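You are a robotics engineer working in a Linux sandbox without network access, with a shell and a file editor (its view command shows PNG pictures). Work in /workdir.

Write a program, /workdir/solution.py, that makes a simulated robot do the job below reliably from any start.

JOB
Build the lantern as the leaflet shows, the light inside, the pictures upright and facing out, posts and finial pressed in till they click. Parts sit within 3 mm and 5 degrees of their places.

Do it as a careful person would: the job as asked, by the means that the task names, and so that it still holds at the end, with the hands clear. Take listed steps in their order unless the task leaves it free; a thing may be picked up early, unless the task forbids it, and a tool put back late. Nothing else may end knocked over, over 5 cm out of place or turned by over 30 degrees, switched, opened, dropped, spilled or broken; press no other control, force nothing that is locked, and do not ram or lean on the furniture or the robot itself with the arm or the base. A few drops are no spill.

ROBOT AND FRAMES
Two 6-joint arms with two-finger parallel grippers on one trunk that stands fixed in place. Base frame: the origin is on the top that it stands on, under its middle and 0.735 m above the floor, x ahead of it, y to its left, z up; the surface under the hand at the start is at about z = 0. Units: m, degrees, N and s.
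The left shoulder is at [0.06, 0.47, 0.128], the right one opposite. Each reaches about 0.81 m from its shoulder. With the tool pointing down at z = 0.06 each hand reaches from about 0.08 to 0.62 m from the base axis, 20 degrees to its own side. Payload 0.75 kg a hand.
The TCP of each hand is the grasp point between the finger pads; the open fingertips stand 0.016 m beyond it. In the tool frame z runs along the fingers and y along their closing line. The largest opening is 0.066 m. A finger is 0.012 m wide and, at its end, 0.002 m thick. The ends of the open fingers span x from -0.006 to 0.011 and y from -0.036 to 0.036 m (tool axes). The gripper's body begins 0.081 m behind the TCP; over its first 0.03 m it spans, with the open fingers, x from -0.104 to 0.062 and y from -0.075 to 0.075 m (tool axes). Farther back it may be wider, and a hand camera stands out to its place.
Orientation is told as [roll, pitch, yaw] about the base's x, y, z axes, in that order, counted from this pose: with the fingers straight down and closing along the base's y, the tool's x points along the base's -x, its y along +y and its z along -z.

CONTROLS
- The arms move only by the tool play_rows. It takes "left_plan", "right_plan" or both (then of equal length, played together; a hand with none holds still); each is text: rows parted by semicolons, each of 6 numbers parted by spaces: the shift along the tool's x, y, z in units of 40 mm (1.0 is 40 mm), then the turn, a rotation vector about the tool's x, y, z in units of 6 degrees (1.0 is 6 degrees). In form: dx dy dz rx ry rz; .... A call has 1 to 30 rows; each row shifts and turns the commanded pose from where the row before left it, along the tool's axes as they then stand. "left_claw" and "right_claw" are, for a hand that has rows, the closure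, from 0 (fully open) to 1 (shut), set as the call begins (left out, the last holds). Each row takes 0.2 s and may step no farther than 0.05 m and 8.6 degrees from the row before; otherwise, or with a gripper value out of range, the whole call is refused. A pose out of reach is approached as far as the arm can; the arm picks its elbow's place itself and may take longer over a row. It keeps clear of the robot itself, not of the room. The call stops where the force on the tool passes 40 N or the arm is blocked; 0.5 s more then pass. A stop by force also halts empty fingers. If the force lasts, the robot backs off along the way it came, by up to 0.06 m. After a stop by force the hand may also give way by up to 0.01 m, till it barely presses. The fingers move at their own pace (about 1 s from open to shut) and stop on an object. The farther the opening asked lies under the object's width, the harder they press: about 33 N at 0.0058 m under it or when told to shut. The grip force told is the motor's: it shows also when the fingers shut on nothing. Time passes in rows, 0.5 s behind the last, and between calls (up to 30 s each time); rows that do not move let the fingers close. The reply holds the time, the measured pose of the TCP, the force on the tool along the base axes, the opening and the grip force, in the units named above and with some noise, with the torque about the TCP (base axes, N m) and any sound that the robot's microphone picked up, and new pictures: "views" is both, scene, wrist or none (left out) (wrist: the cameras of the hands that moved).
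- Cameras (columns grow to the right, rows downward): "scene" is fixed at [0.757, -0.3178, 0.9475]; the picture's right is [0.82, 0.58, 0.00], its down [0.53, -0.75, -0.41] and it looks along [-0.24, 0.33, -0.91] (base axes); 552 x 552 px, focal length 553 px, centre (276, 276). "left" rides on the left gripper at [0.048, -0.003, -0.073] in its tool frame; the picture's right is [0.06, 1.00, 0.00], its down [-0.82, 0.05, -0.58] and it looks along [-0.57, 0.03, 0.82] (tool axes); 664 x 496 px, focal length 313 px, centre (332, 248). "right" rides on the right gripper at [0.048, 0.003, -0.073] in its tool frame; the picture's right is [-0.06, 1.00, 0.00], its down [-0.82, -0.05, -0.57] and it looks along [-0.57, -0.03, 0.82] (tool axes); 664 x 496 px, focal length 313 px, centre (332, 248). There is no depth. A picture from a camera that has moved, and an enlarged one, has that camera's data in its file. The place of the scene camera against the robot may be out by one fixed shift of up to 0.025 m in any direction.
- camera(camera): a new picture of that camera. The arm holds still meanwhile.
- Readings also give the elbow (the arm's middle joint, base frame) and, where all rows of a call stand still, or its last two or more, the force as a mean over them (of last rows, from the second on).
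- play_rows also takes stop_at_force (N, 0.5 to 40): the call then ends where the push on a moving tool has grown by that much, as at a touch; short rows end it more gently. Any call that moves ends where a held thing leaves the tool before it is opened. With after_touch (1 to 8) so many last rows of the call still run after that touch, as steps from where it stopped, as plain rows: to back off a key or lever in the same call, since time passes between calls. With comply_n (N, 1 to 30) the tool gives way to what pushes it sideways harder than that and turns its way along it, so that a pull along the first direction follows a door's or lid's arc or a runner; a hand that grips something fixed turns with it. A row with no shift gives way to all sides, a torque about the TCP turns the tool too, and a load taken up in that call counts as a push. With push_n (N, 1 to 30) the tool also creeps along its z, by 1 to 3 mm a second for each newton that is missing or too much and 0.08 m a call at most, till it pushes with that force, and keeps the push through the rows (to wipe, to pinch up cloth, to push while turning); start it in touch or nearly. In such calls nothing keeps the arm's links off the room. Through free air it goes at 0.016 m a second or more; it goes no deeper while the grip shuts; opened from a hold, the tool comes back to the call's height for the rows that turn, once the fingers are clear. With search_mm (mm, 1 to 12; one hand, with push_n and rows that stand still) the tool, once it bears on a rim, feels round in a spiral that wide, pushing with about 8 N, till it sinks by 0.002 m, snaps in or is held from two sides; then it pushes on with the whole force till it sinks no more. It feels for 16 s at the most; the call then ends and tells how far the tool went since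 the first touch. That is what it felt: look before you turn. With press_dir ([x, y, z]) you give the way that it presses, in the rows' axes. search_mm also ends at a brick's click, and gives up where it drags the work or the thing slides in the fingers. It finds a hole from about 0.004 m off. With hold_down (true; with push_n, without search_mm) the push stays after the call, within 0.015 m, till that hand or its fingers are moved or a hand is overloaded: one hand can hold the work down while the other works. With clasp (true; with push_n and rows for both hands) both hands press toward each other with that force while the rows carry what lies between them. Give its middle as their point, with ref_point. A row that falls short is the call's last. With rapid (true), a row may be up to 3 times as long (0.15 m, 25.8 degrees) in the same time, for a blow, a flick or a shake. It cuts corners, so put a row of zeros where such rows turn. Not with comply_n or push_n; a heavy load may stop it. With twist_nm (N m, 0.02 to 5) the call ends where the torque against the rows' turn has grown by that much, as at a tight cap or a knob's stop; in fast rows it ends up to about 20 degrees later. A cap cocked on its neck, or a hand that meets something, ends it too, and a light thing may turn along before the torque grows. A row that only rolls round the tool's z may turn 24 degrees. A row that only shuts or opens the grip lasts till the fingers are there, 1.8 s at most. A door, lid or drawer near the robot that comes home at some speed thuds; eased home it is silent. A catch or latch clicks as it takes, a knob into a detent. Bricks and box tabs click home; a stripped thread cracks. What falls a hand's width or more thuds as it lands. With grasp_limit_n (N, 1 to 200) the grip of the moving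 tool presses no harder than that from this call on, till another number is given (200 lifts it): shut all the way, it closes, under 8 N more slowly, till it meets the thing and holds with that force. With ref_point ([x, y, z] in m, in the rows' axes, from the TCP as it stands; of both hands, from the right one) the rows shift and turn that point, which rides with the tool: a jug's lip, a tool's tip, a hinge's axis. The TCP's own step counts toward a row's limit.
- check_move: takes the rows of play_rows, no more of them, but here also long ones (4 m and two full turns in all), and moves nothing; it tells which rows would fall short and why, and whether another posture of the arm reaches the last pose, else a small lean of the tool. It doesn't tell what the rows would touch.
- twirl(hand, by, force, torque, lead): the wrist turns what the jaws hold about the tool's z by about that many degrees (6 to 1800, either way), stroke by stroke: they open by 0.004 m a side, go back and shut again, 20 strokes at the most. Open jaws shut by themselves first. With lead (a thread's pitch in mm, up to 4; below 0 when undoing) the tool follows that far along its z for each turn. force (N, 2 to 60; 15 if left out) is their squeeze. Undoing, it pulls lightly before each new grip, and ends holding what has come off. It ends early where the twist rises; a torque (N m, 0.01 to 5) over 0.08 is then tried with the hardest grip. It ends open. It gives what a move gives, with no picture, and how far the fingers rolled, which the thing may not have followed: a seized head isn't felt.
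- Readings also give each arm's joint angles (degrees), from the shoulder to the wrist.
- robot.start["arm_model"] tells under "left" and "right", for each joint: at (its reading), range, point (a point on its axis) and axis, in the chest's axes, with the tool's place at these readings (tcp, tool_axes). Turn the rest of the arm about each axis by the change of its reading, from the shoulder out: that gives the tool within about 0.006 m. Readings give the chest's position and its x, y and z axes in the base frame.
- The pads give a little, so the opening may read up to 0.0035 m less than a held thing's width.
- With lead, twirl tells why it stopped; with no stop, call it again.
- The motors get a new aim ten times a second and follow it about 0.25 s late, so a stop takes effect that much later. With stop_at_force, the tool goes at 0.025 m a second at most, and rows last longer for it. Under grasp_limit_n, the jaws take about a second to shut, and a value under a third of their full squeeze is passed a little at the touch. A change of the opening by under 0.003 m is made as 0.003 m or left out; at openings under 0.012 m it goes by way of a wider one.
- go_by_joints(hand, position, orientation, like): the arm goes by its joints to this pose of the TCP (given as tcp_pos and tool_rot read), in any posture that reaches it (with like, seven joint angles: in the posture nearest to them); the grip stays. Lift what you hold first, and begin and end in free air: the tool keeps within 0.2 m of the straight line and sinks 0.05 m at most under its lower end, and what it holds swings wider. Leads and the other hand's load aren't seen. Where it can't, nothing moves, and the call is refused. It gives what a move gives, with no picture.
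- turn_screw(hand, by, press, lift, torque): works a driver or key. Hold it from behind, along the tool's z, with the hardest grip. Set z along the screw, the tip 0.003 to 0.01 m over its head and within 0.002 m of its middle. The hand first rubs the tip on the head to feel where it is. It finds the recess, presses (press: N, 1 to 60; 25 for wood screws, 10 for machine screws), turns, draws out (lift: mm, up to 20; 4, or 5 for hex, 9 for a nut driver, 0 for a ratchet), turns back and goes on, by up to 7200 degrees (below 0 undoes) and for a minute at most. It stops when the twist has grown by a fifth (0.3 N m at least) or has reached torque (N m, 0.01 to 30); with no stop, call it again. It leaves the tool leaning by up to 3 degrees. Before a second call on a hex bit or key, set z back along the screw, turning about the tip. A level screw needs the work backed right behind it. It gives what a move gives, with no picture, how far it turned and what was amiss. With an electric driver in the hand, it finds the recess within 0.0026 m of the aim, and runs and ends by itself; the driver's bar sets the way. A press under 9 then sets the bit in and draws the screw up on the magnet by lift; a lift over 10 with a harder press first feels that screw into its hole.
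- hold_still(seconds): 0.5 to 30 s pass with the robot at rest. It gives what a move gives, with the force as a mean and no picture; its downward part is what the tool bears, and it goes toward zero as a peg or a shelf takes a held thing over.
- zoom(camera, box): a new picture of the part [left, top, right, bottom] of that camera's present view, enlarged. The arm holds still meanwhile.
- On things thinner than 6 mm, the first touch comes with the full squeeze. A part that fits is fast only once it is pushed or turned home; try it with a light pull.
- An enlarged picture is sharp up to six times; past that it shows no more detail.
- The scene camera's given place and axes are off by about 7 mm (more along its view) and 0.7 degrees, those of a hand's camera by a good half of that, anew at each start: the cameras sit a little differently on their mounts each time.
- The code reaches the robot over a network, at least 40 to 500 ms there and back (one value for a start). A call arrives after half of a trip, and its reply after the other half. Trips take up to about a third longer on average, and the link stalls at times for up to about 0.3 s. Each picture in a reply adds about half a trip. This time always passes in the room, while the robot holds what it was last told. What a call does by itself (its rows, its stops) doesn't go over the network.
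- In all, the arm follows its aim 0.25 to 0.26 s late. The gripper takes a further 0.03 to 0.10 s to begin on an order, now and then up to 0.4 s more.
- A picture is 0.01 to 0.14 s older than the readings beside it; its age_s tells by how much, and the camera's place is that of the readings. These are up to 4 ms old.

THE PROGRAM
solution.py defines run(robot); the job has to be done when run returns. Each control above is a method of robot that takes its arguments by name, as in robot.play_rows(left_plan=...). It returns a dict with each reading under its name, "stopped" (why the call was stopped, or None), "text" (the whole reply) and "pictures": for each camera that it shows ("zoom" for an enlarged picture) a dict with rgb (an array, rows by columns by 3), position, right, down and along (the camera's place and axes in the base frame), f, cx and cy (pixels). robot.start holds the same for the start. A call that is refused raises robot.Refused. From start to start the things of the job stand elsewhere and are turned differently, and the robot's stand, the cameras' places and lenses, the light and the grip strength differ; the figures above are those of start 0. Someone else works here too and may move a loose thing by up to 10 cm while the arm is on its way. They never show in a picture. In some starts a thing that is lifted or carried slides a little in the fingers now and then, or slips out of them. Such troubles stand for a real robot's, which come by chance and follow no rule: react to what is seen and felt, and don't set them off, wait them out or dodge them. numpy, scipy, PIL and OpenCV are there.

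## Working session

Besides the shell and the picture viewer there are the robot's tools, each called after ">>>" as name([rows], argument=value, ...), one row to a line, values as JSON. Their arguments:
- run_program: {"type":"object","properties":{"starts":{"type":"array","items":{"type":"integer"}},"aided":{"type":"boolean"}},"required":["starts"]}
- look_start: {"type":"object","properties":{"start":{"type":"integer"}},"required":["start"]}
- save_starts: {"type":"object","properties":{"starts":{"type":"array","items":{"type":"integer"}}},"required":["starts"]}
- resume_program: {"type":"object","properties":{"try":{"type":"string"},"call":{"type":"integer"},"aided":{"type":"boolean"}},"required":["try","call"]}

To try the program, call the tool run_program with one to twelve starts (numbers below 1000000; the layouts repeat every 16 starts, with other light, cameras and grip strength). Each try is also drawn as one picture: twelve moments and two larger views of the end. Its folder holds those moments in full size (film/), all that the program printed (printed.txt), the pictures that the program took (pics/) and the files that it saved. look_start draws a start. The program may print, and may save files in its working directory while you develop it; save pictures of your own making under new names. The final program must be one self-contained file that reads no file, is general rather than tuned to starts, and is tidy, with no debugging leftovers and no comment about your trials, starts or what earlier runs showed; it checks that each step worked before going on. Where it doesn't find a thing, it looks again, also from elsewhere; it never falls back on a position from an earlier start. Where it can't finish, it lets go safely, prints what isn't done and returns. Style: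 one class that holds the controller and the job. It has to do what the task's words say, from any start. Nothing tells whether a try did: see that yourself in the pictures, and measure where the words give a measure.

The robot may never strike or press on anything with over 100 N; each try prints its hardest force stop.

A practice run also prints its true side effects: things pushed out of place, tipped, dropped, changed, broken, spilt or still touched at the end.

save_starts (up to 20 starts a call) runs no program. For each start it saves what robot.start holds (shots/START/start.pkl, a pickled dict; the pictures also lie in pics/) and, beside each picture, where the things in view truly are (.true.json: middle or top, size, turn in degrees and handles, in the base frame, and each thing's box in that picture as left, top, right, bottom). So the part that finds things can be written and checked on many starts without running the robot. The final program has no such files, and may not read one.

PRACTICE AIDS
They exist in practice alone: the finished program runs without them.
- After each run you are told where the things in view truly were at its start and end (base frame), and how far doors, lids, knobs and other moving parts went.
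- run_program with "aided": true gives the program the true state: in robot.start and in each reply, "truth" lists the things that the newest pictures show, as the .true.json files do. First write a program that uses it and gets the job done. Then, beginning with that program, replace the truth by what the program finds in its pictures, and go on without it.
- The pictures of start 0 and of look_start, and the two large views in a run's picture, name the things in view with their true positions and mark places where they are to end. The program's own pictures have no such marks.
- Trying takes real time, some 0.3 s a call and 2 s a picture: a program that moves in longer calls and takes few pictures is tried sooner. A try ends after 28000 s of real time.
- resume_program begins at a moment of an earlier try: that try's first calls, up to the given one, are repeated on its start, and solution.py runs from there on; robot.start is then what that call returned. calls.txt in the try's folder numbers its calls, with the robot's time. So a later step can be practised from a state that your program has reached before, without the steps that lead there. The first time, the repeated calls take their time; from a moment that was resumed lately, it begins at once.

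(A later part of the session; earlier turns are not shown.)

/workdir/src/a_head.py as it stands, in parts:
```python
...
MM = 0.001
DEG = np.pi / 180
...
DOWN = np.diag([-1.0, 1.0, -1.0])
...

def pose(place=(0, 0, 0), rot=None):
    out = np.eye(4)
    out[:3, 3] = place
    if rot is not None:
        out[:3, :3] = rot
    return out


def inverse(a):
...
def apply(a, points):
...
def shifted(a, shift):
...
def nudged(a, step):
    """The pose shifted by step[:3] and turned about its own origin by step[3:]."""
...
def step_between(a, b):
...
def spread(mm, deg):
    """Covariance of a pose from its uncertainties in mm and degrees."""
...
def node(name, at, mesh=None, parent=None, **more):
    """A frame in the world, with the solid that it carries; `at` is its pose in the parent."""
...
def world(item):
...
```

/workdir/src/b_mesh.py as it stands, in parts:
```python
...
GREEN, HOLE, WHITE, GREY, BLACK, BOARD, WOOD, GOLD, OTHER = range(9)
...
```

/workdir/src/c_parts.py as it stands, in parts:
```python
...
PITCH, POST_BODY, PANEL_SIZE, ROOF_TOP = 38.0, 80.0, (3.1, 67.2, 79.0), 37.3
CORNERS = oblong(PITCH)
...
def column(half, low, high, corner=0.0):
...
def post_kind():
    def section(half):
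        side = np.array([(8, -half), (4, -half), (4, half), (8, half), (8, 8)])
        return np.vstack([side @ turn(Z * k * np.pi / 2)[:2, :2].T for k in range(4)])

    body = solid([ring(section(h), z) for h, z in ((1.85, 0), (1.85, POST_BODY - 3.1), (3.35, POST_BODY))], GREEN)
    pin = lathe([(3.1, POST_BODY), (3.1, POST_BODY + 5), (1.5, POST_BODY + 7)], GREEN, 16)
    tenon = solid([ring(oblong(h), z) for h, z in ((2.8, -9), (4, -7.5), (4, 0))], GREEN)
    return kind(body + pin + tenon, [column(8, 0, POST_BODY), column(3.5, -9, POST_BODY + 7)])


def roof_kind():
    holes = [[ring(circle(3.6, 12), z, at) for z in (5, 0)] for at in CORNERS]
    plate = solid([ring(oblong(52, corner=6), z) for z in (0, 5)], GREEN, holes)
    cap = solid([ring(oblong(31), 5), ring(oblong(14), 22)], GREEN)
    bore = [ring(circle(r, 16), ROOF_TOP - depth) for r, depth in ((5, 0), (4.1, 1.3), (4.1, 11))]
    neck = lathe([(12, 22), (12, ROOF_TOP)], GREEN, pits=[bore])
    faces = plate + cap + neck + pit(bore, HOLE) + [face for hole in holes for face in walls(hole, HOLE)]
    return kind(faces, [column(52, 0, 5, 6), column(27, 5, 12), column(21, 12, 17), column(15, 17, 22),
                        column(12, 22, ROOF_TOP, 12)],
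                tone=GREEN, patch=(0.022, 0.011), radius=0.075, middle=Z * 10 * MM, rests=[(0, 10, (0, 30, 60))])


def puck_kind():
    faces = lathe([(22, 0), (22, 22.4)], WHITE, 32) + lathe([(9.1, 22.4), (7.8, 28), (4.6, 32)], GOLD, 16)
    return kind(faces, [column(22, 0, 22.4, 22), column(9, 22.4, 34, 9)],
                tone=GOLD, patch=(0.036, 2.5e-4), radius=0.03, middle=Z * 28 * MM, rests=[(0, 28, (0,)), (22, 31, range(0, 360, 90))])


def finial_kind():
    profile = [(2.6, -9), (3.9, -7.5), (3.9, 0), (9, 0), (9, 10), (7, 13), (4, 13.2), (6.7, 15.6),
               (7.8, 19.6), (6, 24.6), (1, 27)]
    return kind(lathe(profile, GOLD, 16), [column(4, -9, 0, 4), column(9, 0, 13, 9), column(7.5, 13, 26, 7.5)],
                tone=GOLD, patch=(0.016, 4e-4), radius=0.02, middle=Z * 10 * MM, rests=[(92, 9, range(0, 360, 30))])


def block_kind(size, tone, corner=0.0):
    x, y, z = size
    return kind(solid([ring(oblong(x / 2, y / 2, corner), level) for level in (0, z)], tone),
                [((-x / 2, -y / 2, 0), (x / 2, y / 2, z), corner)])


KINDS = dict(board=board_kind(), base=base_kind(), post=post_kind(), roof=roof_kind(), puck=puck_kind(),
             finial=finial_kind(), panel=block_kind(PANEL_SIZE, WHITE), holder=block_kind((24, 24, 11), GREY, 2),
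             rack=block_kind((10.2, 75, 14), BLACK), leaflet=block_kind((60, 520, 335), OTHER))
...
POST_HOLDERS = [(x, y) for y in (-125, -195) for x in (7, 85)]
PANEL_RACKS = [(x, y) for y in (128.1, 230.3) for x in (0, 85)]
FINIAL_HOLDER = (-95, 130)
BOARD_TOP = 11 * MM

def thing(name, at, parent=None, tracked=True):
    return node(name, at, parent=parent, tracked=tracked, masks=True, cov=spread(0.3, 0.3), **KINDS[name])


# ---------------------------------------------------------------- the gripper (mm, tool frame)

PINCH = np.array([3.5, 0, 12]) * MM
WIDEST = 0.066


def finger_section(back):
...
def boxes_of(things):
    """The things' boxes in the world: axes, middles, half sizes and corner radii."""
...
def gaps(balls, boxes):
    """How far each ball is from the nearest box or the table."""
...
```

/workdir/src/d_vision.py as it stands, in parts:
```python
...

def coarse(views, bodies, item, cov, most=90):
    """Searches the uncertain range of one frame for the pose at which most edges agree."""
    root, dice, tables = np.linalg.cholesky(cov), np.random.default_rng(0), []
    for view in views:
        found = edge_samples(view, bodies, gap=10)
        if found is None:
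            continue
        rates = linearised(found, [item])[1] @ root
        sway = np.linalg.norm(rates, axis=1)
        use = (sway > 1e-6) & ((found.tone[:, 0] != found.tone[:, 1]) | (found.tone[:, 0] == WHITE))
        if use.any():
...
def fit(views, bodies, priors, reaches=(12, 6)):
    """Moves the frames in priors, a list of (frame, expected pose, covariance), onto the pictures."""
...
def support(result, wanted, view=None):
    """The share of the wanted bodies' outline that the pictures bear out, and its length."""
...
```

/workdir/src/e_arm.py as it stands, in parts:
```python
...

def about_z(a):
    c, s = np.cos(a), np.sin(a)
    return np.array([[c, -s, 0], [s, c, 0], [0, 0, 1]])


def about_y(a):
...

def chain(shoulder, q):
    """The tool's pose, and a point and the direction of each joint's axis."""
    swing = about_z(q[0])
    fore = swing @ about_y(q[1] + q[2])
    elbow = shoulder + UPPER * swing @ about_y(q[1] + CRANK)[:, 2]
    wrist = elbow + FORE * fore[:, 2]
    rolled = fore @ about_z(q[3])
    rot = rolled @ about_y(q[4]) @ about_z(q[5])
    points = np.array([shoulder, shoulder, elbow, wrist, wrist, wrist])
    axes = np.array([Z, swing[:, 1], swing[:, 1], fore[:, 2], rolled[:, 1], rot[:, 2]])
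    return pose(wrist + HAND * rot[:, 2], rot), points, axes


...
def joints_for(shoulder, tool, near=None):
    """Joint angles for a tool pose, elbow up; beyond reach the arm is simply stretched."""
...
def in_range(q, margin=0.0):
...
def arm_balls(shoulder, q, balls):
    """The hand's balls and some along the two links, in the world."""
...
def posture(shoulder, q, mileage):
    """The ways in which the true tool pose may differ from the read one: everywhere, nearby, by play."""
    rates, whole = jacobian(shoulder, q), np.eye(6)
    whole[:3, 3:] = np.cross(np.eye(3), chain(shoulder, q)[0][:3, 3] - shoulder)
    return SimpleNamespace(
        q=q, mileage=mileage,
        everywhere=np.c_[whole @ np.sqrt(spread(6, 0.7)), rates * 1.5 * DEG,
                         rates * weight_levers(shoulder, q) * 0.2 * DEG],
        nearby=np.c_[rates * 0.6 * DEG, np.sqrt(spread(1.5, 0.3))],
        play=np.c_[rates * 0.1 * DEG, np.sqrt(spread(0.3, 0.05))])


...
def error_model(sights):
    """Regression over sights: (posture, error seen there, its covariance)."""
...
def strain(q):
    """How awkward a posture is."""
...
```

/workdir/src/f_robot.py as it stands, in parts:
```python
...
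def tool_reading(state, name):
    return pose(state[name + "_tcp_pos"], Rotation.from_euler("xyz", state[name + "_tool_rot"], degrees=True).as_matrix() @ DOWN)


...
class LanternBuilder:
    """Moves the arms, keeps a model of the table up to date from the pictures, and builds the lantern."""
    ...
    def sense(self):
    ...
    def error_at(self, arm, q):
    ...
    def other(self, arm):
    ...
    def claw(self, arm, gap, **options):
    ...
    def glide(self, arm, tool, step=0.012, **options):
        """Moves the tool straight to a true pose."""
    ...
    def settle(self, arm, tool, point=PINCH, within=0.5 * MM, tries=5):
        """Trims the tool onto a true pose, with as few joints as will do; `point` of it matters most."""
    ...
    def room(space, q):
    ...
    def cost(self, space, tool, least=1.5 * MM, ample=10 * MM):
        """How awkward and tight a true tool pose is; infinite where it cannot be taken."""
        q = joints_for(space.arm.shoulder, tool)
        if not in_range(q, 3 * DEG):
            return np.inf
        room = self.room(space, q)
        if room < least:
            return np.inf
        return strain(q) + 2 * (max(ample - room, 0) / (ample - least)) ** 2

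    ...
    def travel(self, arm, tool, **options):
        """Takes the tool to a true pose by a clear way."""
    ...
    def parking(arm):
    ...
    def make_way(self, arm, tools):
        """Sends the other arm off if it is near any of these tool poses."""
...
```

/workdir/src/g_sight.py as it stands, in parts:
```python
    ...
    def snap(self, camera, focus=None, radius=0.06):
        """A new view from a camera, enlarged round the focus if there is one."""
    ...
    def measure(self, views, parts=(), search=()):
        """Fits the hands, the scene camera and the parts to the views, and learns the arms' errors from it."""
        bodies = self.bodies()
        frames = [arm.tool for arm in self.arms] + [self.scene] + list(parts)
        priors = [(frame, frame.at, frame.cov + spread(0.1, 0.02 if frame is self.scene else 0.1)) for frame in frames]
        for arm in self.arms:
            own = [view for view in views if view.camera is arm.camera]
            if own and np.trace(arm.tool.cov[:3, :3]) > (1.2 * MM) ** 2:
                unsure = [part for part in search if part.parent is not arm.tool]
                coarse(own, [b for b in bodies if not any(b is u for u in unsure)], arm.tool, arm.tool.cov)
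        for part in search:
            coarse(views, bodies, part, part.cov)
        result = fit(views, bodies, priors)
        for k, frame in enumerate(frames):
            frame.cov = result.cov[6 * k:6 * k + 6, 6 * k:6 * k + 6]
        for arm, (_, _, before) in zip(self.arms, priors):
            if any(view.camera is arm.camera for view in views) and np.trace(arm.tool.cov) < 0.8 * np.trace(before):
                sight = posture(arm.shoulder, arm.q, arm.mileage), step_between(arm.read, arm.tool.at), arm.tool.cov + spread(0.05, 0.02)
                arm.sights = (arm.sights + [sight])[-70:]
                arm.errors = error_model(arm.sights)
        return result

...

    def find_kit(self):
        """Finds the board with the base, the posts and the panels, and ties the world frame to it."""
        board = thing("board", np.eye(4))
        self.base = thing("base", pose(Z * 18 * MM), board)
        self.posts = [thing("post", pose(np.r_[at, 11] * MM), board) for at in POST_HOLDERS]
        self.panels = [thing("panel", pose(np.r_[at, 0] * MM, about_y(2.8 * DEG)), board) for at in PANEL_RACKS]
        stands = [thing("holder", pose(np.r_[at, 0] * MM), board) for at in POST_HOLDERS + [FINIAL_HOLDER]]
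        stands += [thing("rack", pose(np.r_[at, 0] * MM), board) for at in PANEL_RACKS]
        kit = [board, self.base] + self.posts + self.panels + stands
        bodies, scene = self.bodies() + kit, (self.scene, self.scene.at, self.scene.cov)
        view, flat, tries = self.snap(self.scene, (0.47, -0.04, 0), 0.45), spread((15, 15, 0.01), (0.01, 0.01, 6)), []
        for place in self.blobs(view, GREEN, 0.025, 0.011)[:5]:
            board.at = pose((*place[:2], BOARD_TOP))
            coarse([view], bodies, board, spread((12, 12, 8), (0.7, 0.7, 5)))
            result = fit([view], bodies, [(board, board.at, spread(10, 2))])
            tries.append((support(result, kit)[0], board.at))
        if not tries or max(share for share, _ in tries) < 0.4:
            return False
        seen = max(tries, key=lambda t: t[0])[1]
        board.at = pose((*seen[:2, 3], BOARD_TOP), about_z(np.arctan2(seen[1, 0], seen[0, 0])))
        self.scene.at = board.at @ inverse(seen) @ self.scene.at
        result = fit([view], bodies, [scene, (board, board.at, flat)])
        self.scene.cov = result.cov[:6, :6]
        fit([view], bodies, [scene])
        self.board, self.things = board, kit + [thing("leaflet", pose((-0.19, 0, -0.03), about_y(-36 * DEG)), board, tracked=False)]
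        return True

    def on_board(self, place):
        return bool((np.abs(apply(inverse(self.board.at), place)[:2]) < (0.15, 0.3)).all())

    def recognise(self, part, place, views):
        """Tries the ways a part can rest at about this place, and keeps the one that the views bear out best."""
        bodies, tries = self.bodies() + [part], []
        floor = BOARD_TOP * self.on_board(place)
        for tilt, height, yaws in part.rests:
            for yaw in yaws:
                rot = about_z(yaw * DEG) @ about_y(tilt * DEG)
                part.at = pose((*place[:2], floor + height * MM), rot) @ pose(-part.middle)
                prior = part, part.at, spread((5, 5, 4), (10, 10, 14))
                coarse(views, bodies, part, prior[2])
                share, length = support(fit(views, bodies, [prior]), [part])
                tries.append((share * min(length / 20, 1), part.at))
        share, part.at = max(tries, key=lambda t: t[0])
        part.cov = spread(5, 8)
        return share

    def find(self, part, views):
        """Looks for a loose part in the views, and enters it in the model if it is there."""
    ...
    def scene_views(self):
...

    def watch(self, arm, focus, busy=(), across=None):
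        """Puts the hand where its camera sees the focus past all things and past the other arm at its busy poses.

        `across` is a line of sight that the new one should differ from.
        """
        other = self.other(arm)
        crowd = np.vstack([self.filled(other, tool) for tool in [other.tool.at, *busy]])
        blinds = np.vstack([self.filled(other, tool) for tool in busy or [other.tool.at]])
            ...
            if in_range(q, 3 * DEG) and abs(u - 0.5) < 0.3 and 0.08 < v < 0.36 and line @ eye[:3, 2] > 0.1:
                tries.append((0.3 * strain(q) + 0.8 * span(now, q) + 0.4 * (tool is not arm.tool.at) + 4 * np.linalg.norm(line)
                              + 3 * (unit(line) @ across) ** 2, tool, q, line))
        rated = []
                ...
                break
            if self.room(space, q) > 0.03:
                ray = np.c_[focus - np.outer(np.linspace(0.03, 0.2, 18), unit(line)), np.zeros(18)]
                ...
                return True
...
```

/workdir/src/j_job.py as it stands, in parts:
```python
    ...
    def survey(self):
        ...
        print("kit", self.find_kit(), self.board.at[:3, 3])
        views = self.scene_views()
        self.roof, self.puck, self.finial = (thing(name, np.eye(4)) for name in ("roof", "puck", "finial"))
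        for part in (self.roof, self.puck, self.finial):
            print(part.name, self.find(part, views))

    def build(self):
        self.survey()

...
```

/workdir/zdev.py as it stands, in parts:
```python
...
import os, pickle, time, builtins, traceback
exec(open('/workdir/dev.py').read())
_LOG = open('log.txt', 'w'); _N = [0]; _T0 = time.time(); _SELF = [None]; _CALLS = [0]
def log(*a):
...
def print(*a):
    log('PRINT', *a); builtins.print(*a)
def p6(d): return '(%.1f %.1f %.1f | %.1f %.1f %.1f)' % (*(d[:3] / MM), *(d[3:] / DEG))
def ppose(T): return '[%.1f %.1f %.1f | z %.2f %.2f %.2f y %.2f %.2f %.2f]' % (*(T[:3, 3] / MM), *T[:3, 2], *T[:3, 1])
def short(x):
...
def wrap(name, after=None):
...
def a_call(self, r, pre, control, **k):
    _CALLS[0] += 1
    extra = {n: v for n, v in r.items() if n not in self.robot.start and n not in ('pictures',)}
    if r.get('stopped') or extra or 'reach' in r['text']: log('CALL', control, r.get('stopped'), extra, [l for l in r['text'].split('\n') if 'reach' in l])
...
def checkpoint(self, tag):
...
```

```bash
cd /workdir && wc -l src/* && cat runs/012_start0/log.txt | cut -c1-230 && ls runs/012_start0/ov && python3 mont.py v/a.png 4 0.7 runs/012_start0/ov/*.jpg
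```

```text
   85 src/a_head.py
   78 src/b_mesh.py
  166 src/c_parts.py
  292 src/d_vision.py
  166 src/e_arm.py
  260 src/f_robot.py
  170 src/g_sight.py
   21 src/j_job.py
 1238 total
[0 t0] > jump left [-882.3  191.4 1161.2    0.4 1811.3 -878.6]
[2 t5] CALL play_rows None {"left joints allow a turn about the tool's z of": [170.0, -170.0]} []
[2 t5]   drive left 15 rows; miss deg [ 0.03 -0.44 -0.36 -0.2  -0.2   0.12] mm [ 0.8 -0.5  4.2] q [  0. -12.  96.  -0.  94.   0.] F [ 9.1 -1.5  4. ]
[3 t6] CALL play_rows None {"left joints allow a turn about the tool's z of": [170.0, -170.0]} []
[4 t6] CALL camera None {'taken': ''} []
[4 t6] PRINT cam True
[4 t6] > jump right [ 911.   296.4 1143.4   -0.4 1719.2  902.2]
[6 t11] CALL play_rows None {"right joints allow a turn about the tool's z of": [170.0, -170.0]} []
[6 t11]   drive right 15 rows; miss deg [ 0.19 -0.14 -0.45 -0.   -0.31  0.19] mm [2.1 1.  3.1] q [  0. -11.  96.  -0.  94.   0.] F [9.3 1.4 4.1]
[7 t12] CALL play_rows None {"right joints allow a turn about the tool's z of": [170.0, -170.0]} []
[8 t12] CALL camera None {'taken': ''} []
[8 t12] PRINT cam True
[9 t12] CALL zoom None {'1.14 times; it has an f, cx and cy of its own': ''} []
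[9 t12] PRINT kit True [ 0.49 -0.06  0.01]
[10 t12] CALL zoom None {'1.70 times; it has an f, cx and cy of its own': ''} []
[11 t12] CALL zoom None {'1.94 times; it has an f, cx and cy of its own': ''} []
[11 t12] > find roof [ns,ns]
[12 t12] CALL zoom None {'4.25 times; it has an f, cx and cy of its own': ''} []
[12 t12] recognise #1 roof [ 0.41 -0.35  0.02] 0.90 [407.2 -350.7 9.1 | z -0.01 -0.00 1.00 y -0.84 0.55 -0.01]
[12 t12] < find True
[12 t12] PRINT roof True
[12 t12] > find puck [ns,ns]
[13 t12] CALL zoom None {'6.00 times; it has an f, cx and cy of its own': ''} []
[13 t12] recognise #2 puck [ 0.6  -0.06  0.04] 0.97 [600.3 -60.3 9.9 | z -0.04 0.06 1.00 y -0.07 1.00 -0.06]
[13 t12] < find True
[13 t12] PRINT puck True
[13 t12] > find finial [ns,ns]
[14 t12] CALL zoom None {'6.00 times; it has an f, cx and cy of its own': ''} []
[14 t12] recognise #3 finial [0.5  0.25 0.02] 1.00 [496.8 259.0 9.3 | z 0.45 -0.82 0.35 y 0.87 0.49 0.02]
[14 t12] < find True
[14 t12] PRINT finial True
[14 t12] PRINT roof [407.0 -350.7 28.1 | z -0.01 -0.00 1.00 y -0.84 0.55 -0.01]
[14 t12] PRINT puck [599.7 -59.3 26.9 | z -0.04 0.06 1.00 y -0.07 1.00 -0.06]
[14 t12] PRINT finial [500.9 251.7 12.4 | z 0.45 -0.82 0.35 y 0.87 0.49 0.02]
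[14 t12] CHECKPOINT survey 14
[14 t12] > watch right [600.3 -60.3   9.9]
[14 t12] > travel right [442.5 -108.3 111.8 | z 0.72 0.19 -0.67 y -0.26 0.97 0.00]
[15 t25] CALL play_rows None {"right joints allow a turn about the tool's z of": [100.0, -250.0]} []
[16 t26] CALL play_rows None {"right joints allow a turn about the tool's z of": [90.0, -250.0]} []
[16 t26]   drive right 33 rows; miss deg [ 0.19 -0.11  0.21 -0.41  0.4   0.19] mm [-1.  -0.9  0. ] q [ 54.  17. 104. -60.  33.  83.] F [-0.3 -1.2  2.5]
[16 t26] < travel True
[17 t27] CALL play_rows None {"right joints allow a turn about the tool's z of": [90.0, -250.0]} []
[18 t27] CALL camera None {'taken': ''} []
[18 t27] measure #4 right:0.55/263
[18 t27]      right moved (27.7 11.8 -2.6 | -3.4 -2.2 1.3) sd (0.3 0.4 0.3 | 0.1 0.1 0.2)
[18 t27] < watch True
[19 t27] CALL zoom None {'2.57 times; it has an f, cx and cy of its own': ''} []
[20 t27] CALL zoom None {'6.00 times; it has an f, cx and cy of its own': ''} []
[20 t27] measure #5 right:0.65/247 scene:0.93/249
[20 t27]      right moved (-0.1 -0.2 -0.3 | 0.1 -0.2 0.0) sd (0.2 0.3 0.2 | 0.1 0.1 0.1)
[20 t27]      scene moved (0.4 1.4 0.9 | -0.0 -0.0 0.2) sd (2.3 2.3 1.1 | 0.1 0.1 0.1)
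[20 t27]      puck moved (-0.7 1.8 1.0 | 5.1 2.8 -11.2) sd (0.1 0.2 0.1 | 0.5 0.4 2.1) sup 0.71/191 [599.7 -58.5 11.0 | z 0.02 -0.03 1.00 y 0.13 0.99 0.03]
[20 t27] PRINT puck [599.9 -59.0 27.9 | z 0.02 -0.03 1.00 y 0.13 0.99 0.03]
[20 t27] > watch left [496.8 259.    9.3]
[20 t27] > travel left [482.2 344.0 93.1 | z 0.16 -0.59 -0.79 y 0.97 0.26 0.00]
[21 t34] CALL play_rows None {"left joints allow a turn about the tool's z of": [70.0, -270.0]} []
[21 t34]   drive left 20 rows; miss deg [-0.19 -0.17 -0.16  0.27  0.21 -0.49] mm [-0.4 -1.1  1.7] q [ -1.  14. 106. -45.  57.  98.] F [ 2.6 -0.1  4.2]
[21 t34] < travel True
[22 t35] CALL play_rows None {"left joints allow a turn about the tool's z of": [70.0, -270.0]} []
[23 t35] CALL camera None {'taken': ''} []
[23 t35] measure #6 left:0.90/254
[23 t35]      left moved (24.9 12.7 3.8 | -1.2 -2.4 0.4) sd (0.3 0.6 0.5 | 0.1 0.1 0.1)
[23 t35]      right moved (0.2 0.0 0.4 | 0.0 -0.0 -0.0) sd (0.6 0.7 0.8 | 0.2 0.1 0.2)
[23 t35] < watch True
[24 t35] CALL zoom None {'2.18 times; it has an f, cx and cy of its own': ''} []
[25 t35] CALL zoom None {'6.00 times; it has an f, cx and cy of its own': ''} []
[25 t35] measure #7 left:0.94/260 scene:1.00/228
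[25 t35]      left moved (0.2 -0.2 -0.1 | -0.0 0.0 -0.0) sd (0.2 0.3 0.3 | 0.1 0.1 0.1)
[25 t35]      scene moved (7.1 -1.5 -2.2 | 0.1 0.4 -0.0) sd (0.9 1.4 0.7 | 0.1 0.1 0.0)
[25 t35]      finial moved (-0.9 1.2 -0.8 | -1.9 0.2 -0.8) sd (0.2 0.2 0.3 | 3.4 5.2 2.5) sup 0.94/78 [496.0 260.2 8.5 | z 0.45 -0.81 0.37 y 0.88 0.48 0.00]
[25 t35] PRINT finial [500.0 252.9 11.8 | z 0.45 -0.81 0.37 y 0.88 0.48 0.00]
[25 t35] PRINT real 36 s, cpu 3 s
001_0_scene_roof.jpg
002_0_scene_puck.jpg
003_0_scene_finial.jpg
004_0_right_m.jpg
005_0_right_m.jpg
005_1_scene_m.jpg
006_0_left_m.jpg
007_0_left_m.jpg
007_1_scene_m.jpg
```

View /workdir/v/a.png

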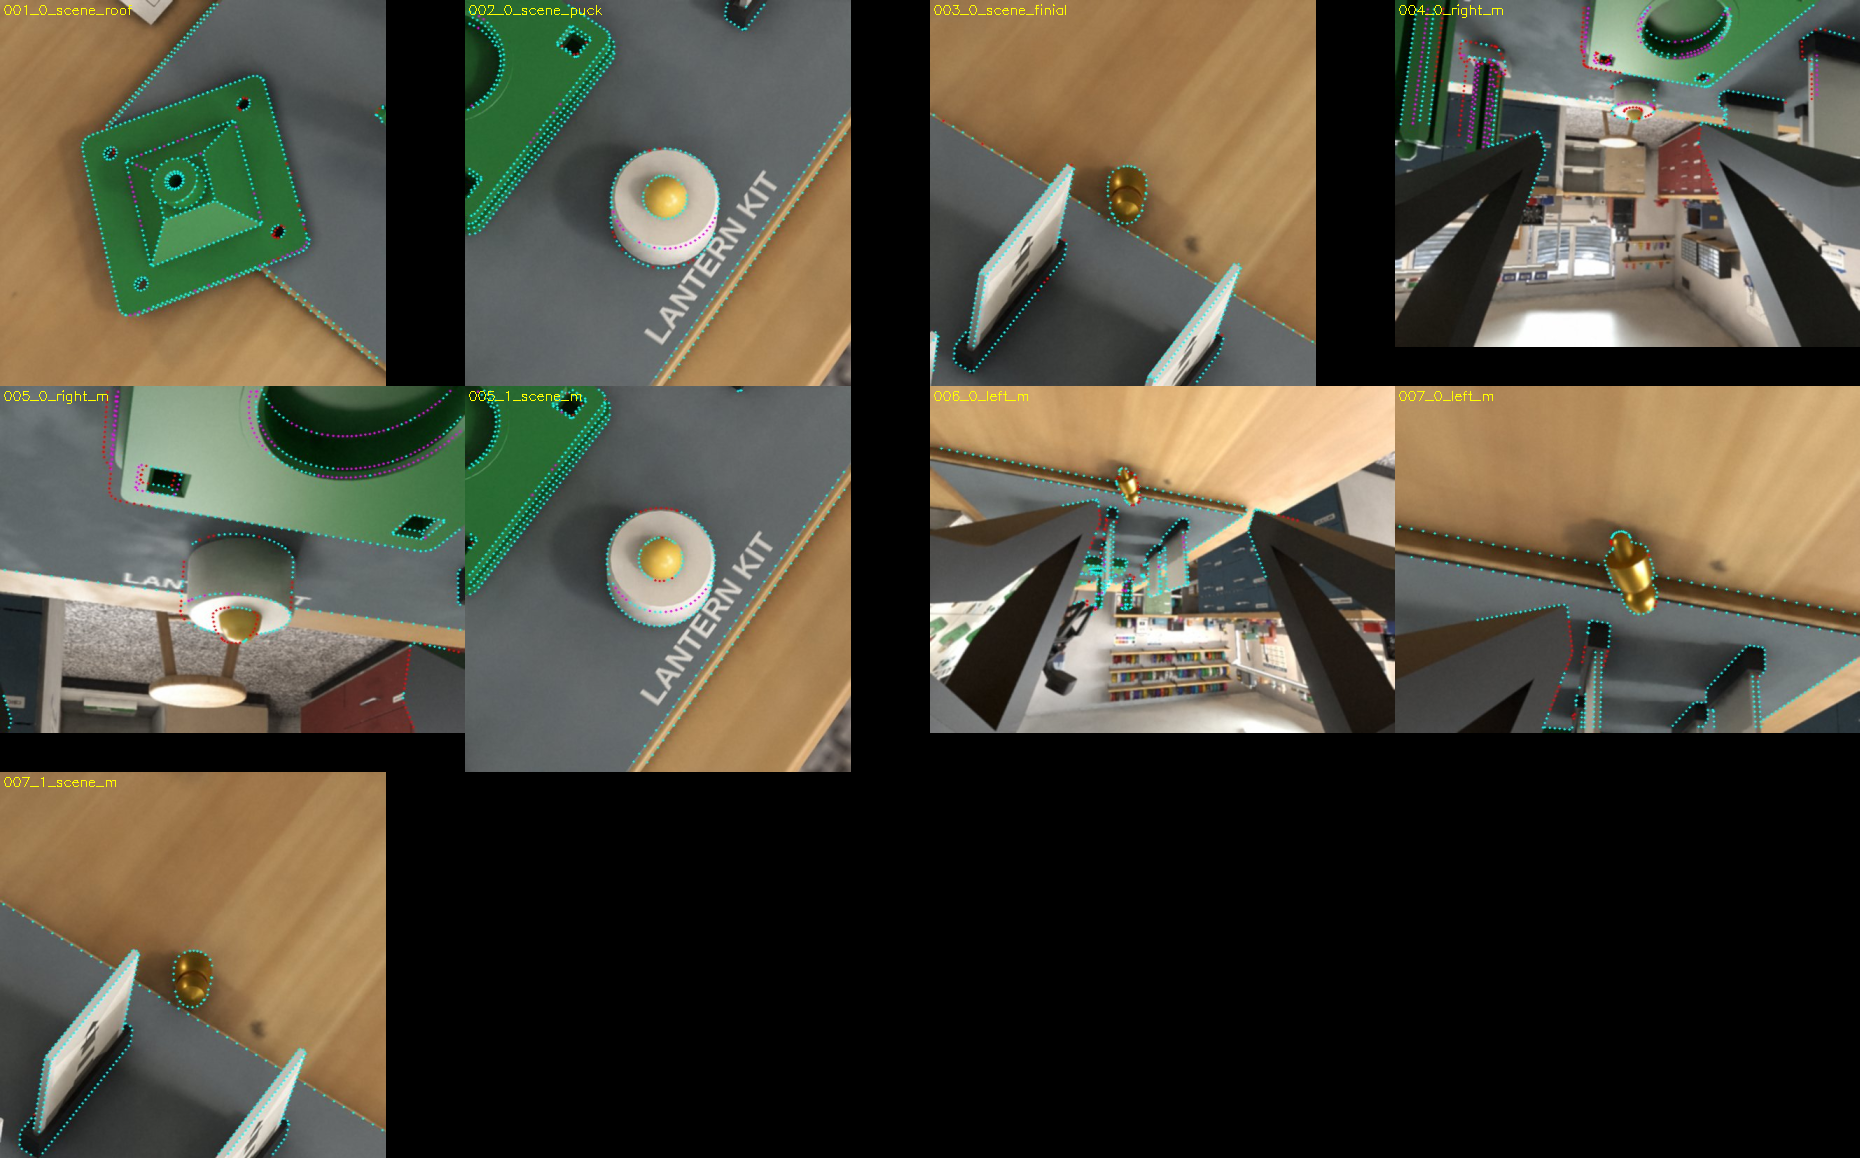

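```bash
cd /workdir && python3 - <<'E'
def sub(f,a,b,n=1):
    s=open(f).read(); assert s.count(a)>=1,(f,a); open(f,'w').write(s.replace(a,b))
sub('src/d_vision.py','def coarse(views, bodies, item, cov, most=90):','def coarse(views, bodies, item, cov, seed=0, most=110):')
sub('src/d_vision.py','np.random.default_rng(0), []','np.random.default_rng(seed), []')
open('src/d_vision.py','a').write('''

def lock_on(views, bodies, item, wanted, enough=0.8):
    """Searches for one frame, ever more widely, till the views bear the wanted bodies out."""
    expected, tries = item.at, []
    for seed, (afresh, wider) in enumerate(((True, 1), (False, 0.5), (True, 3), (False, 1), (True, 6), (False, 0.5))):
        item.at = expected if afresh else max(tries, key=lambda t: t[0])[2]
        coarse(views, bodies, item, item.cov * wider, seed)
        share, length = support(fit(views, bodies, [(item, expected, item.cov * 2)], (8,)), wanted)
        off = step_between(expected, item.at)
        tries.append((share * min(length / 15, 1) - 0.003 * off @ np.linalg.solve(item.cov, off), share, item.at))
        if share > enough and length > 15:
            break
    _, share, item.at = max(tries, key=lambda t: t[0])
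    return share
''')
sub('src/g_sight.py','''                unsure = [part for part in search if part.parent is not arm.tool]
                coarse(own, [b for b in bodies if not any(b is u for u in unsure)], arm.tool, arm.tool.cov)
        for part in search:
            coarse(views, bodies, part, part.cov)
''','''                fixed = [t for t in self.things if t is not arm.held]
                lock_on(own, bodies, arm.tool, fixed)
        for part in search:
            lock_on(views, bodies, part, [part], 0.7)
''')
sub('src/e_arm.py','spread(6, 0.7)','spread(12, 0.7)')
sub('src/g_sight.py','''    def watch(self, arm, focus, busy=(), across=None):''','''    def watch(self, arm, focus, busy=(), across=None, margin=0.035):''')
sub('src/g_sight.py','self.room(space, q) > 0.03:','self.room(space, q) > margin:')
sub('src/g_sight.py','+ 4 * np.linalg.norm(line)','+ 2 * np.linalg.norm(line)')
sub('src/g_sight.py','part.cov = spread(5, 8)','part.cov = doubt(part, 5, 8)')
sub('src/g_sight.py','''    def on_board(self''','''    def find_hands(self):
        """Lets each hand look at the base from high up, and moves the world frame to where the arms have it."""
        for arm in self.arms:
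            side = np.sign(arm.shoulder[1])
            rot = about_z(side * 90 * DEG) @ about_y(40 * DEG) @ about_z(np.pi) @ DOWN
            self.travel(arm, pose(self.board.at[:3, 3] + (-0.03, side * 0.17, 0.2), rot))
            self.measure([self.snap(arm.camera)])
        shift = np.mean([step_between(arm.tool.at, arm.read) for arm in self.arms], axis=0) * (1, 1, 0, 0, 0, 0)
        for frame in (self.board, self.scene):
            frame.at = nudged(frame.at, shift)
        for arm in self.arms:
            arm.sights = [(at, error + shift, noise) for at, error, noise in arm.sights]
            arm.errors = error_model(arm.sights) if arm.sights else None
        self.sense()

    def on_board(self''')
sub('src/c_parts.py','''def thing(name, at, parent=None, tracked=True):
    return node(name, at, parent=parent, tracked=tracked, masks=True, cov=spread(0.3, 0.3), **KINDS[name])
''','''def thing(name, at, parent=None, tracked=True):
    return node(name, at, parent=parent, tracked=tracked, masks=True, cov=spread(0.3, 0.3), **KINDS[name])


def doubt(part, mm, deg):
    """Covariance of a part's pose, in its parent's axes. A round part is never turned about its own axis."""
    cov, axis = spread(mm, deg), np.r_[0, 0, 0, part.at[:3, 2]]
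    keep = np.eye(6) - 0.99 * np.outer(axis, axis) * (part.name in ("puck", "finial"))
    return keep @ cov @ keep
''')
sub('src/f_robot.py','''        if room < least:
            return np.inf
        return strain(q) +''','''        read = joints_for(space.arm.shoulder, nudged(tool, -self.error_at(space.arm, q)[0])) if room > least else q
        if room <= least or not in_range(read):
            return np.inf
        return strain(read) +''')
E
cat > src/h_hand.py <<'E'

    # ------------------------------------------------------------ choosing how to hold a part

    def visit_cost(self, space, tool, lift):
        """The cost of a tool pose with its ways in and out: back along the fingers, and straight up."""
        total = self.cost(space, tool)
        for near, weight in ((tool @ pose(-Z * BACK / 2), 0.2), (tool @ pose(-Z * BACK), 0.2), (shifted(tool, Z * lift), 0.5)):
            if total < np.inf:
                total += weight * self.cost(space, near)
        return total

    def space_round(self, arm, part, at, opening):
        """The room for an open hand round a part at some pose, the other arm aside."""
        space = self.space(arm, without=[part], gap=min(part.width + opening, WIDEST), held=False, others=[])
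        space.boxes = [np.concatenate(pair) for pair in zip(space.boxes, boxes_of([node("", at, boxes=part.boxes)]))]
        return space

    def best_turn(self, space, part, at, grip, lift):
        """The best of the poses in which the part looks as at `at`, for a grip: (cost, pose)."""
        poses = [at @ pose(rot=about_z(2 * np.pi * k / part.turns)) for k in range(part.turns)]
        return min(((self.visit_cost(space, p @ grip, lift), p) for p in poses), key=lambda pair: pair[0])

    def plans(self, part, target):
        """Ways to take a part and set it at the target in one grip, best first: (cost, arm, tool pose)."""
        found = []
        for arm in self.arms:
            here = self.space_round(arm, part, world(part), OPENING)
            there = self.space_round(arm, part, target, RELEASE)
            for liking, grip in GRIPS[part.name]:
                taking, at = self.best_turn(here, part, world(part), grip, LIFT)
                if taking < np.inf:
                    found.append((liking + taking + 1.5 * self.best_turn(there, part, target, grip, LIFT)[0], arm, at @ grip))
        return sorted((plan for plan in found if plan[0] < np.inf), key=lambda plan: plan[0])

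    # ------------------------------------------------------------ taking and letting go

    def hang(self, part, parent):
        part.at, part.parent = (np.eye(4) if parent is None else inverse(world(parent))) @ world(part), parent

    def sees(self, part, views, mm, deg):
        """Measures a part that may be off by about this much, and tells whether it is there."""
        expected, part.cov = part.at, doubt(part, mm, deg)
        share, length = support(self.measure(views, [part], [part]), [part])
        if share < 0.55 or length < 10:
            part.at = expected
            return False
        return True

    def reach_for(self, arm, part, tool):
        """Brings the open fingers round a part, by sight; `tool` is their pose for where it is thought to be."""
        grip = inverse(world(part)) @ tool
        self.make_way(arm, [tool, tool @ pose(-Z * BACK), shifted(tool, Z * LIFT)])
        if not self.travel(arm, tool @ pose(-Z * BACK), **self.opening(arm, part.width + OPENING)):
            return False
        for back, views, mm, deg in ((0.012, 2, 2, 3), (0, 1, 0.7, 1)):
            cameras = [(arm.camera,), (self.scene, apply(world(part), part.middle), part.radius + 0.05)][:views]
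            if not self.sees(part, [self.snap(*camera) for camera in cameras], mm, deg):
                return False
            if np.linalg.norm((world(part) @ grip - tool)[:3, 3]) > 0.008:
                return False
            self.glide(arm, world(part) @ grip @ pose(-Z * back))
        self.settle(arm, world(part) @ grip, within=0.8 * MM, tries=3)
        return True

    @staticmethod
    def opening(arm, gap):
        return {arm.name + "_claw": float(np.clip(1 - gap / WIDEST, 0, 1))}

    def close_on(self, arm, part):
        """Shuts the fingers, and hangs the part on the hand if they have stopped at its width."""
        self.claw(arm, 0)
        if not self.gripped(arm, part):
            return False
        self.hang(part, arm.tool)
        part.at = shifted(part.at, -Y * part.at[1, 3] * (part.name != "roof"))
        arm.held = part
        return True

    @staticmethod
    def gripped(arm, part):
        return max(part.width - 5 * MM, part.width / 4) < arm.gap < part.width + 3 * MM

    def take(self, arm, part, tool):
        if not self.reach_for(arm, part, tool) or not self.close_on(arm, part):
            return False
        self.glide(arm, shifted(arm.tool.at, Z * LIFT), step=0.008)
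        return self.gripped(arm, part) and self.sees(part, [self.snap(arm.camera)], (1.5, 0.7, 1.5), (1.5, 3, 1.5))

    def let_go(self, arm, parent=None):
        part, arm.held = arm.held, None
        self.hang(part, parent)
        self.claw(arm, part.width + RELEASE)
        self.glide(arm, arm.tool.at @ pose(-Z * BACK))

    # ------------------------------------------------------------ setting a part in its place

    def sight_in(self, arm, focus, radius):
        """Measures the held part against its surroundings with all three cameras."""
        views = [self.snap(arm.camera), self.snap(self.other(arm).camera, focus, radius), self.snap(self.scene, focus, radius)]
        return self.sees(arm.held, views, 0.7, 1.2)

    def line_up(self, arm, at, point, within):
        """Brings the held part to a pose by sight; `point` of the part matters most."""
        part = arm.held
        for _ in range(4):
            if not self.sight_in(arm, apply(at, point), part.radius + 0.04):
                return False
            tool, lever = at @ inverse(part.at), apply(part.at, point)
            miss = step_between(world(part) @ pose(point), at @ pose(point))
            log('   MISS', p6(miss))
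            if np.linalg.norm(miss * (1, 1, 0.4, 0.02, 0.02, 0.02)) < within:
                break
            if np.linalg.norm(miss[:3]) > 3 * MM:
                self.glide(arm, tool)
            self.settle(arm, tool, lever, within / 2)
        return True

    def carry_to(self, arm, target, height):
        """Carries the held part to this height over the target, with the other hand watching.

        Returns the target as turned for this grip.
        """
        part = arm.held
        cost, target = self.best_turn(self.space_round(arm, part, target, RELEASE), part, target, inverse(part.at), LIFT)
        if cost == np.inf:
            return None
        tool = target @ inverse(part.at)
        busy = [tool, shifted(tool, Z * height), tool @ pose(-Z * BACK)]
        self.watch(self.other(arm), target[:3, 3] + Z * 0.01, busy)
        return target if self.travel(arm, busy[1]) else None
E
python3 - <<'E'
def sub(f,a,b,n=1):
    s=open(f).read(); assert s.count(a)>=1,(f,a); open(f,'w').write(s.replace(a,b))
f='/workdir/src/c_parts.py'
sub(f,"column(3.5, -9, POST_BODY + 7)])","column(3.5, -9, POST_BODY + 7)],\n                width=0.016, turns=4, radius=0.03, middle=Z * 40 * MM)")
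sub(f,"tone=GREEN, patch=(0.022","width=0.024, turns=4, tone=GREEN, patch=(0.022")
sub(f,"tone=GOLD, patch=(0.036","width=0.044, turns=24, tone=GOLD, patch=(0.036")
sub(f,"tone=GOLD, patch=(0.016","width=0.018, turns=24, tone=GOLD, patch=(0.016")
sub(f,"def block_kind(size, tone, corner=0.0):","def block_kind(size, tone, corner=0.0, **more):")
sub(f,"(x / 2, y / 2, z), corner)])","(x / 2, y / 2, z), corner)], **more)")
sub(f,"panel=block_kind(PANEL_SIZE, WHITE),","panel=block_kind(PANEL_SIZE, WHITE, width=0.003, turns=1, radius=0.05, middle=Z * 40 * MM),\n            ")
sub(f,'''WIDEST = 0.066
''','''WIDEST, OPENING, RELEASE = 0.066, 0.024, 0.012
BACK, LIFT = 0.04, 0.035


def pinch(point, bearing, tilt):
    """The tool's pose on a part when it pinches a point; a positive tilt has the camera on top."""
    rot = about_z(bearing * DEG) @ about_y(tilt * DEG) @ DOWN
    return pose(np.multiply(point, MM) - rot @ PINCH, rot)


def leaning(tilt):
    return (tilt / 50) ** 2 + max(-tilt, 0) / 30


GRIPS = dict(
    puck=[(leaning(tilt), pinch((0, 0, 17), 0, tilt)) for tilt in range(-50, 61, 10)],
    post=[(leaning(tilt), pinch((0, 0, 66), 0, tilt)) for tilt in range(-70, 71, 10)],
    roof=[(leaning(tilt), pinch((0, 0, 31), bearing, tilt)) for tilt in range(-50, 51, 10) for bearing in range(0, 90, 15)],
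    finial=[(leaning(tilt) / 2, pinch((0, 0, 6), 0, tilt)) for tilt in range(-100, 101, 10)])
''')
s=open('/workdir/src/e_arm.py').read(); a=s.index('def about_z');b=s.index('def chain')
open('/workdir/src/e_arm.py','w').write(s[:a]+s[b:])
sub('/workdir/src/a_head.py','def pose(',s[a:b]+'def pose(')
sub('/workdir/src/j_job.py','''        views = self.scene_views()
''','''        views = self.scene_views()
''')
sub('/workdir/src/j_job.py','''            print(part.name, self.find(part, views))
''','''            print(part.name, self.find(part, views))
            self.hang(part, self.board)
        self.find_hands()
''')
sub('/workdir/zdev.py',"if n not in self.robot.start and n not in ('pictures',)}","if n not in self.robot.start and n not in ('pictures', 'taken') and 'joints allow' not in n and 'of its own' not in n}")
E
cat > zexp.py <<'E'
RESUME=None
for _n in 'travel watch find glide jump take reach_for let_go line_up carry_to'.split(): wrap(_n)
def main(self):
    self.survey(); print(ppose(self.board.at))
    checkpoint(self,'survey')
    part=self.puck; target=world(self.base)@pose(-Z*.01)
    t=time.time(); P=self.plans(part,target); print('plans',len(P),time.time()-t,[(round(p[0],1),p[1].name,ppose(p[2])) for p in P[:2]])
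    _,arm,tool=P[0]
    if self.take(arm,part,tool):
        target=self.carry_to(arm,target,.03)
        self.line_up(arm,shifted(target,Z*.015),Z*0,.6*MM)
        self.glide(arm,shifted(target,Z*.001)@inverse(part.at),step=.003)
        self.sight_in(arm,target[:3,3],.07)
        self.let_go(arm,self.base)
    checkpoint(self,'puck')
    part=self.posts[0]; target=world(self.base)@pose(np.r_[CORNERS[0],0]*MM)
    P=self.plans(part,target); print('plans',len(P),[(round(p[0],1),p[1].name,ppose(p[2])) for p in P[:2]])
    _,arm,tool=P[0]
    if self.take(arm,part,tool):
        self.T=target=self.carry_to(arm,target,.035)
        self.line_up(arm,shifted(target,Z*.014),-Z*.009,.6*MM)
        checkpoint(self,'post over')
E
./build.sh dev
```

```text
1539 solution.py
```

>>> run_program(starts=[0,2])

```text
start 0: the program ran to its end; ended at 29 s after 18 calls; force stops 0; side effects: none; picture: runs/013_start0/film.png
truly, at the start (base frame, m): light puck middle [0.58, -0.067, 0.028], turned 23.0 degrees; picture panel middle [0.557, 0.058, 0.051], turned 90.0 degrees; picture panel middle [0.557, 0.16, 0.051], turned 90.0 degrees; picture panel middle [0.472, 0.058, 0.051], turned 90.0 degrees; picture panel middle [0.472, 0.16, 0.051], turned 90.0 degrees; lantern roof middle [0.389, -0.36, 0.03], turned -33.0 degrees; corner post middle [0.555, -0.195, 0.061], turned 90.0 degrees; corner post middle [0.555, -0.265, 0.061], turned 90.0 degrees; corner post middle [0.477, -0.195, 0.061], turned 90.0 degrees; corner post middle [0.477, -0.265, 0.061], turned 90.0 degrees; finial middle [0.479, 0.244, 0.012], turned 75.0 degrees; leaflet middle [0.2, -0.1, 0.133], turned 90.0 degrees; lantern base middle [0.47, -0.07, 0.02], turned 90.0 degrees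; lantern kit board middle [0.47, -0.07, 0.013], turned 90.0 degrees
truly, at the end (base frame, m): light puck middle [0.58, -0.067, 0.028], turned 23.0 degrees; picture panel middle [0.557, 0.058, 0.051], turned 90.0 degrees; picture panel middle [0.557, 0.16, 0.051], turned 90.0 degrees; picture panel middle [0.472, 0.058, 0.051], turned 90.0 degrees; picture panel middle [0.472, 0.16, 0.051], turned 90.0 degrees; lantern roof middle [0.389, -0.36, 0.03], turned -33.0 degrees; corner post middle [0.555, -0.195, 0.061], turned 90.0 degrees; corner post middle [0.555, -0.265, 0.061], turned 90.0 degrees; corner post middle [0.477, -0.195, 0.061], turned 90.0 degrees; corner post middle [0.477, -0.265, 0.061], turned 90.0 degrees; finial middle [0.479, 0.244, 0.012], turned 75.0 degrees; lantern base middle [0.47, -0.07, 0.02], turned 90.0 degrees; lantern kit board middle [0.47, -0.07, 0.013], turned 90.0 degrees; leaflet middle [0.2, -0.1, 0.133], turned 90.0 degrees
cam True
cam True
kit True [ 0.49 -0.06  0.01]
roof True
puck True
finial True
[470.2 -70.2 11.0 | z 0.00 0.00 1.00 y 0.00 1.00 -0.00]
plans 0 0.08869576454162598 []
Traceback (most recent call last):
  File "solution.py", line 1535, in run
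    main(self)
    ~~~~^^^^^^
  File "solution.py", line 1511, in main
    _,arm,tool=P[0]
               ~^^^
IndexError: list index out of range

real 30 s, cpu 3 s

start 2: the program ran to its end; ended at 27 s after 19 calls; force stops 0; side effects: none; picture: runs/013_start2/film.png
truly, at the start (base frame, m): light puck middle [0.638, -0.032, 0.023], turned -43.0 degrees; picture panel middle [0.557, 0.058, 0.051], turned 90.0 degrees; picture panel middle [0.557, 0.16, 0.051], turned 90.0 degrees; picture panel middle [0.472, 0.058, 0.051], turned 90.0 degrees; picture panel middle [0.472, 0.16, 0.051], turned 90.0 degrees; lantern roof middle [0.38, -0.265, 0.03], turned 90.0 degrees; corner post middle [0.555, -0.195, 0.061], turned 90.0 degrees; corner post middle [0.555, -0.265, 0.061], turned 90.0 degrees; corner post middle [0.477, -0.195, 0.061], turned 90.0 degrees; corner post middle [0.477, -0.265, 0.061], turned 90.0 degrees; finial middle [0.337, 0.089, 0.02], turned -74.0 degrees; leaflet middle [0.166, -0.08, 0.133], turned 92.0 degrees; lantern base middle [0.47, -0.07, 0.02], turned 90.0 degrees; lantern kit board middle [0.47, -0.07, 0.013], turned 90.0 degrees
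truly, at the end (base frame, m): light puck middle [0.638, -0.032, 0.023], turned -43.0 degrees; picture panel middle [0.557, 0.058, 0.051], turned 90.0 degrees; picture panel middle [0.557, 0.16, 0.051], turned 90.0 degrees; picture panel middle [0.472, 0.058, 0.051], turned 90.0 degrees; picture panel middle [0.472, 0.16, 0.051], turned 90.0 degrees; lantern roof middle [0.38, -0.265, 0.03], turned 90.0 degrees; corner post middle [0.555, -0.195, 0.061], turned 90.0 degrees; corner post middle [0.555, -0.265, 0.061], turned 90.0 degrees; corner post middle [0.477, -0.195, 0.061], turned 90.0 degrees; corner post middle [0.477, -0.265, 0.061], turned 90.0 degrees; finial middle [0.337, 0.089, 0.02], turned -74.0 degrees; lantern base middle [0.47, -0.07, 0.02], turned 90.0 degrees; lantern kit board middle [0.47, -0.07, 0.013], turned 90.0 degrees; leaflet middle [0.166, -0.08, 0.133], turned 92.0 degrees
cam True
cam True
kit True [ 0.49 -0.07  0.01]
roof True
puck True
finial True
[471.0 -69.0 11.0 | z 0.00 0.00 1.00 y -0.00 1.00 -0.00]
plans 0 0.030615806579589844 []
Traceback (most recent call last):
  File "solution.py", line 1535, in run
    main(self)
    ~~~~^^^^^^
  File "solution.py", line 1511, in main
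    _,arm,tool=P[0]
               ~^^^
IndexError: list index out of range

real 30 s, cpu 3 s
```

```bash
cd /workdir && cat > off.py <<'E'
import glob,pickle,json,time,sys
for f in sorted(glob.glob('/workdir/src/*.py')): exec(compile(open(f).read(),f,'exec'))
exec(open('/workdir/dev.py').read())
def log(*a): pass
def p6(d): return '(%.1f %.1f %.1f | %.1f %.1f %.1f)' % (*(d[:3] / MM), *(d[3:] / DEG))
def ppose(T): return '[%.1f %.1f %.1f | z %.2f %.2f %.2f y %.2f %.2f %.2f]' % (*(T[:3, 3] / MM), *T[:3, 2], *T[:3, 1])
def fake(n):
    S=pickle.load(open('/workdir/shots/%d/start.pkl'%n,'rb')); self=LanternBuilder(SimpleNamespace(start=S))
    T={}
    for f in glob.glob('/workdir/shots/%d/pics/*.true.json'%n):
        for t in json.load(open(f))['things']: T[t['name']]=t
    self.set_kit(); self.board.at=pose((*T['lantern kit board']['centre'][:2],BOARD_TOP)); self.things=list(self.kit)
    self.roof,self.puck,self.finial=(thing(n,np.eye(4)) for n in('roof','puck','finial'))
    t=T['lantern roof']; self.roof.at=pose(t['centre'],about_z(t['yaw']*DEG))@pose(-Z*.019)
    t=T['light puck']; self.puck.at=pose(t['centre'],about_y(t['tilt']*DEG))@pose(-Z*.017)
    t=T.get('finial',dict(centre=[.5,.1,.02],yaw=0,tilt=90)); self.finial.at=pose(t['centre'],about_z((t['yaw']+90)*DEG)@about_y(t['tilt']*DEG))@pose(-Z*.009)
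    self.things+=[self.roof,self.puck,self.finial]
    for a in self.arms: put(self,a,self.parking(a))
    return self
def put(self,a,T):
    self.state[a.name+'_tcp_pos']=T[:3,3]; self.state[a.name+'_tool_rot']=Rotation.from_matrix(T[:3,:3]@DOWN).as_euler('xyz',degrees=True); self.sense()
E
python3 - <<'E'
s=open('/workdir/src/g_sight.py').read()
a=s.index('    def find_kit(');b=s.index('        view, flat, tries')
s=s[:a]+'''    def set_kit(self):
        """Makes the model of the board and what stands on it; the leaflet's stand is a slope behind it."""
        self.board = board = thing("board", np.eye(4))
        self.base = thing("base", pose(Z * 18 * MM), board)
        self.posts = [thing("post", pose(np.r_[at, 11] * MM), board) for at in POST_HOLDERS]
        self.panels = [thing("panel", pose(np.r_[at, 0] * MM, about_y(2.8 * DEG)), board) for at in PANEL_RACKS]
        self.kit = [board, self.base, *self.posts, *self.panels]
        self.kit += [thing("holder", pose(np.r_[at, 0] * MM), board) for at in POST_HOLDERS + [FINIAL_HOLDER]]
        self.kit += [thing("rack", pose(np.r_[at, 0] * MM), board) for at in PANEL_RACKS]
        self.kit += [thing("leaflet", pose((-0.19, 0, -0.03), about_y(-36 * DEG)), board, tracked=False)]

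    def find_kit(self):
        """Finds the board by the green base on it, and ties the world frame to it."""
        self.set_kit()
        board, kit = self.board, self.kit
        bodies, scene = self.bodies() + kit, (self.scene, self.scene.at, self.scene.cov)
'''+s[b:]
a=s.index('        self.board, self.things = board, kit');b=s.index('        return True',a)
s=s[:a]+'        self.things = list(kit)\n'+s[b:]
open('/workdir/src/g_sight.py','w').write(s)
E
cat > t8.py <<'E'
exec(open('off.py').read())
self=fake(0); part=self.puck; arm=self.arms[1]
sp=self.space_round(arm,part,world(part),OPENING)
for l,g in GRIPS['puck'][5:]:
  for k in (0,3,6,9):
    T=world(part)@pose(rot=about_z(k*30*DEG))@g; q=joints_for(arm.shoulder,T); b=arm_balls(arm.shoulder,q,sp.balls); G=gaps(b,sp.boxes)
    print(round(l,1),k,(q/DEG).round(0),G.min().round(4),G.argmin(),b[G.argmin()])
E
python3 t8.py | head -30
```

```text
Traceback (most recent call last):
  File "/workdir/t8.py", line 1, in <module>
    exec(open('off.py').read())
    ~~~~^^^^^^^^^^^^^^^^^^^^^^^
  File "<string>", line 2, in <module>
  File "/workdir/src/g_sight.py", line 4
    def snap(self, camera, focus=None, radius=0.06):
IndentationError: unexpected indent
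```

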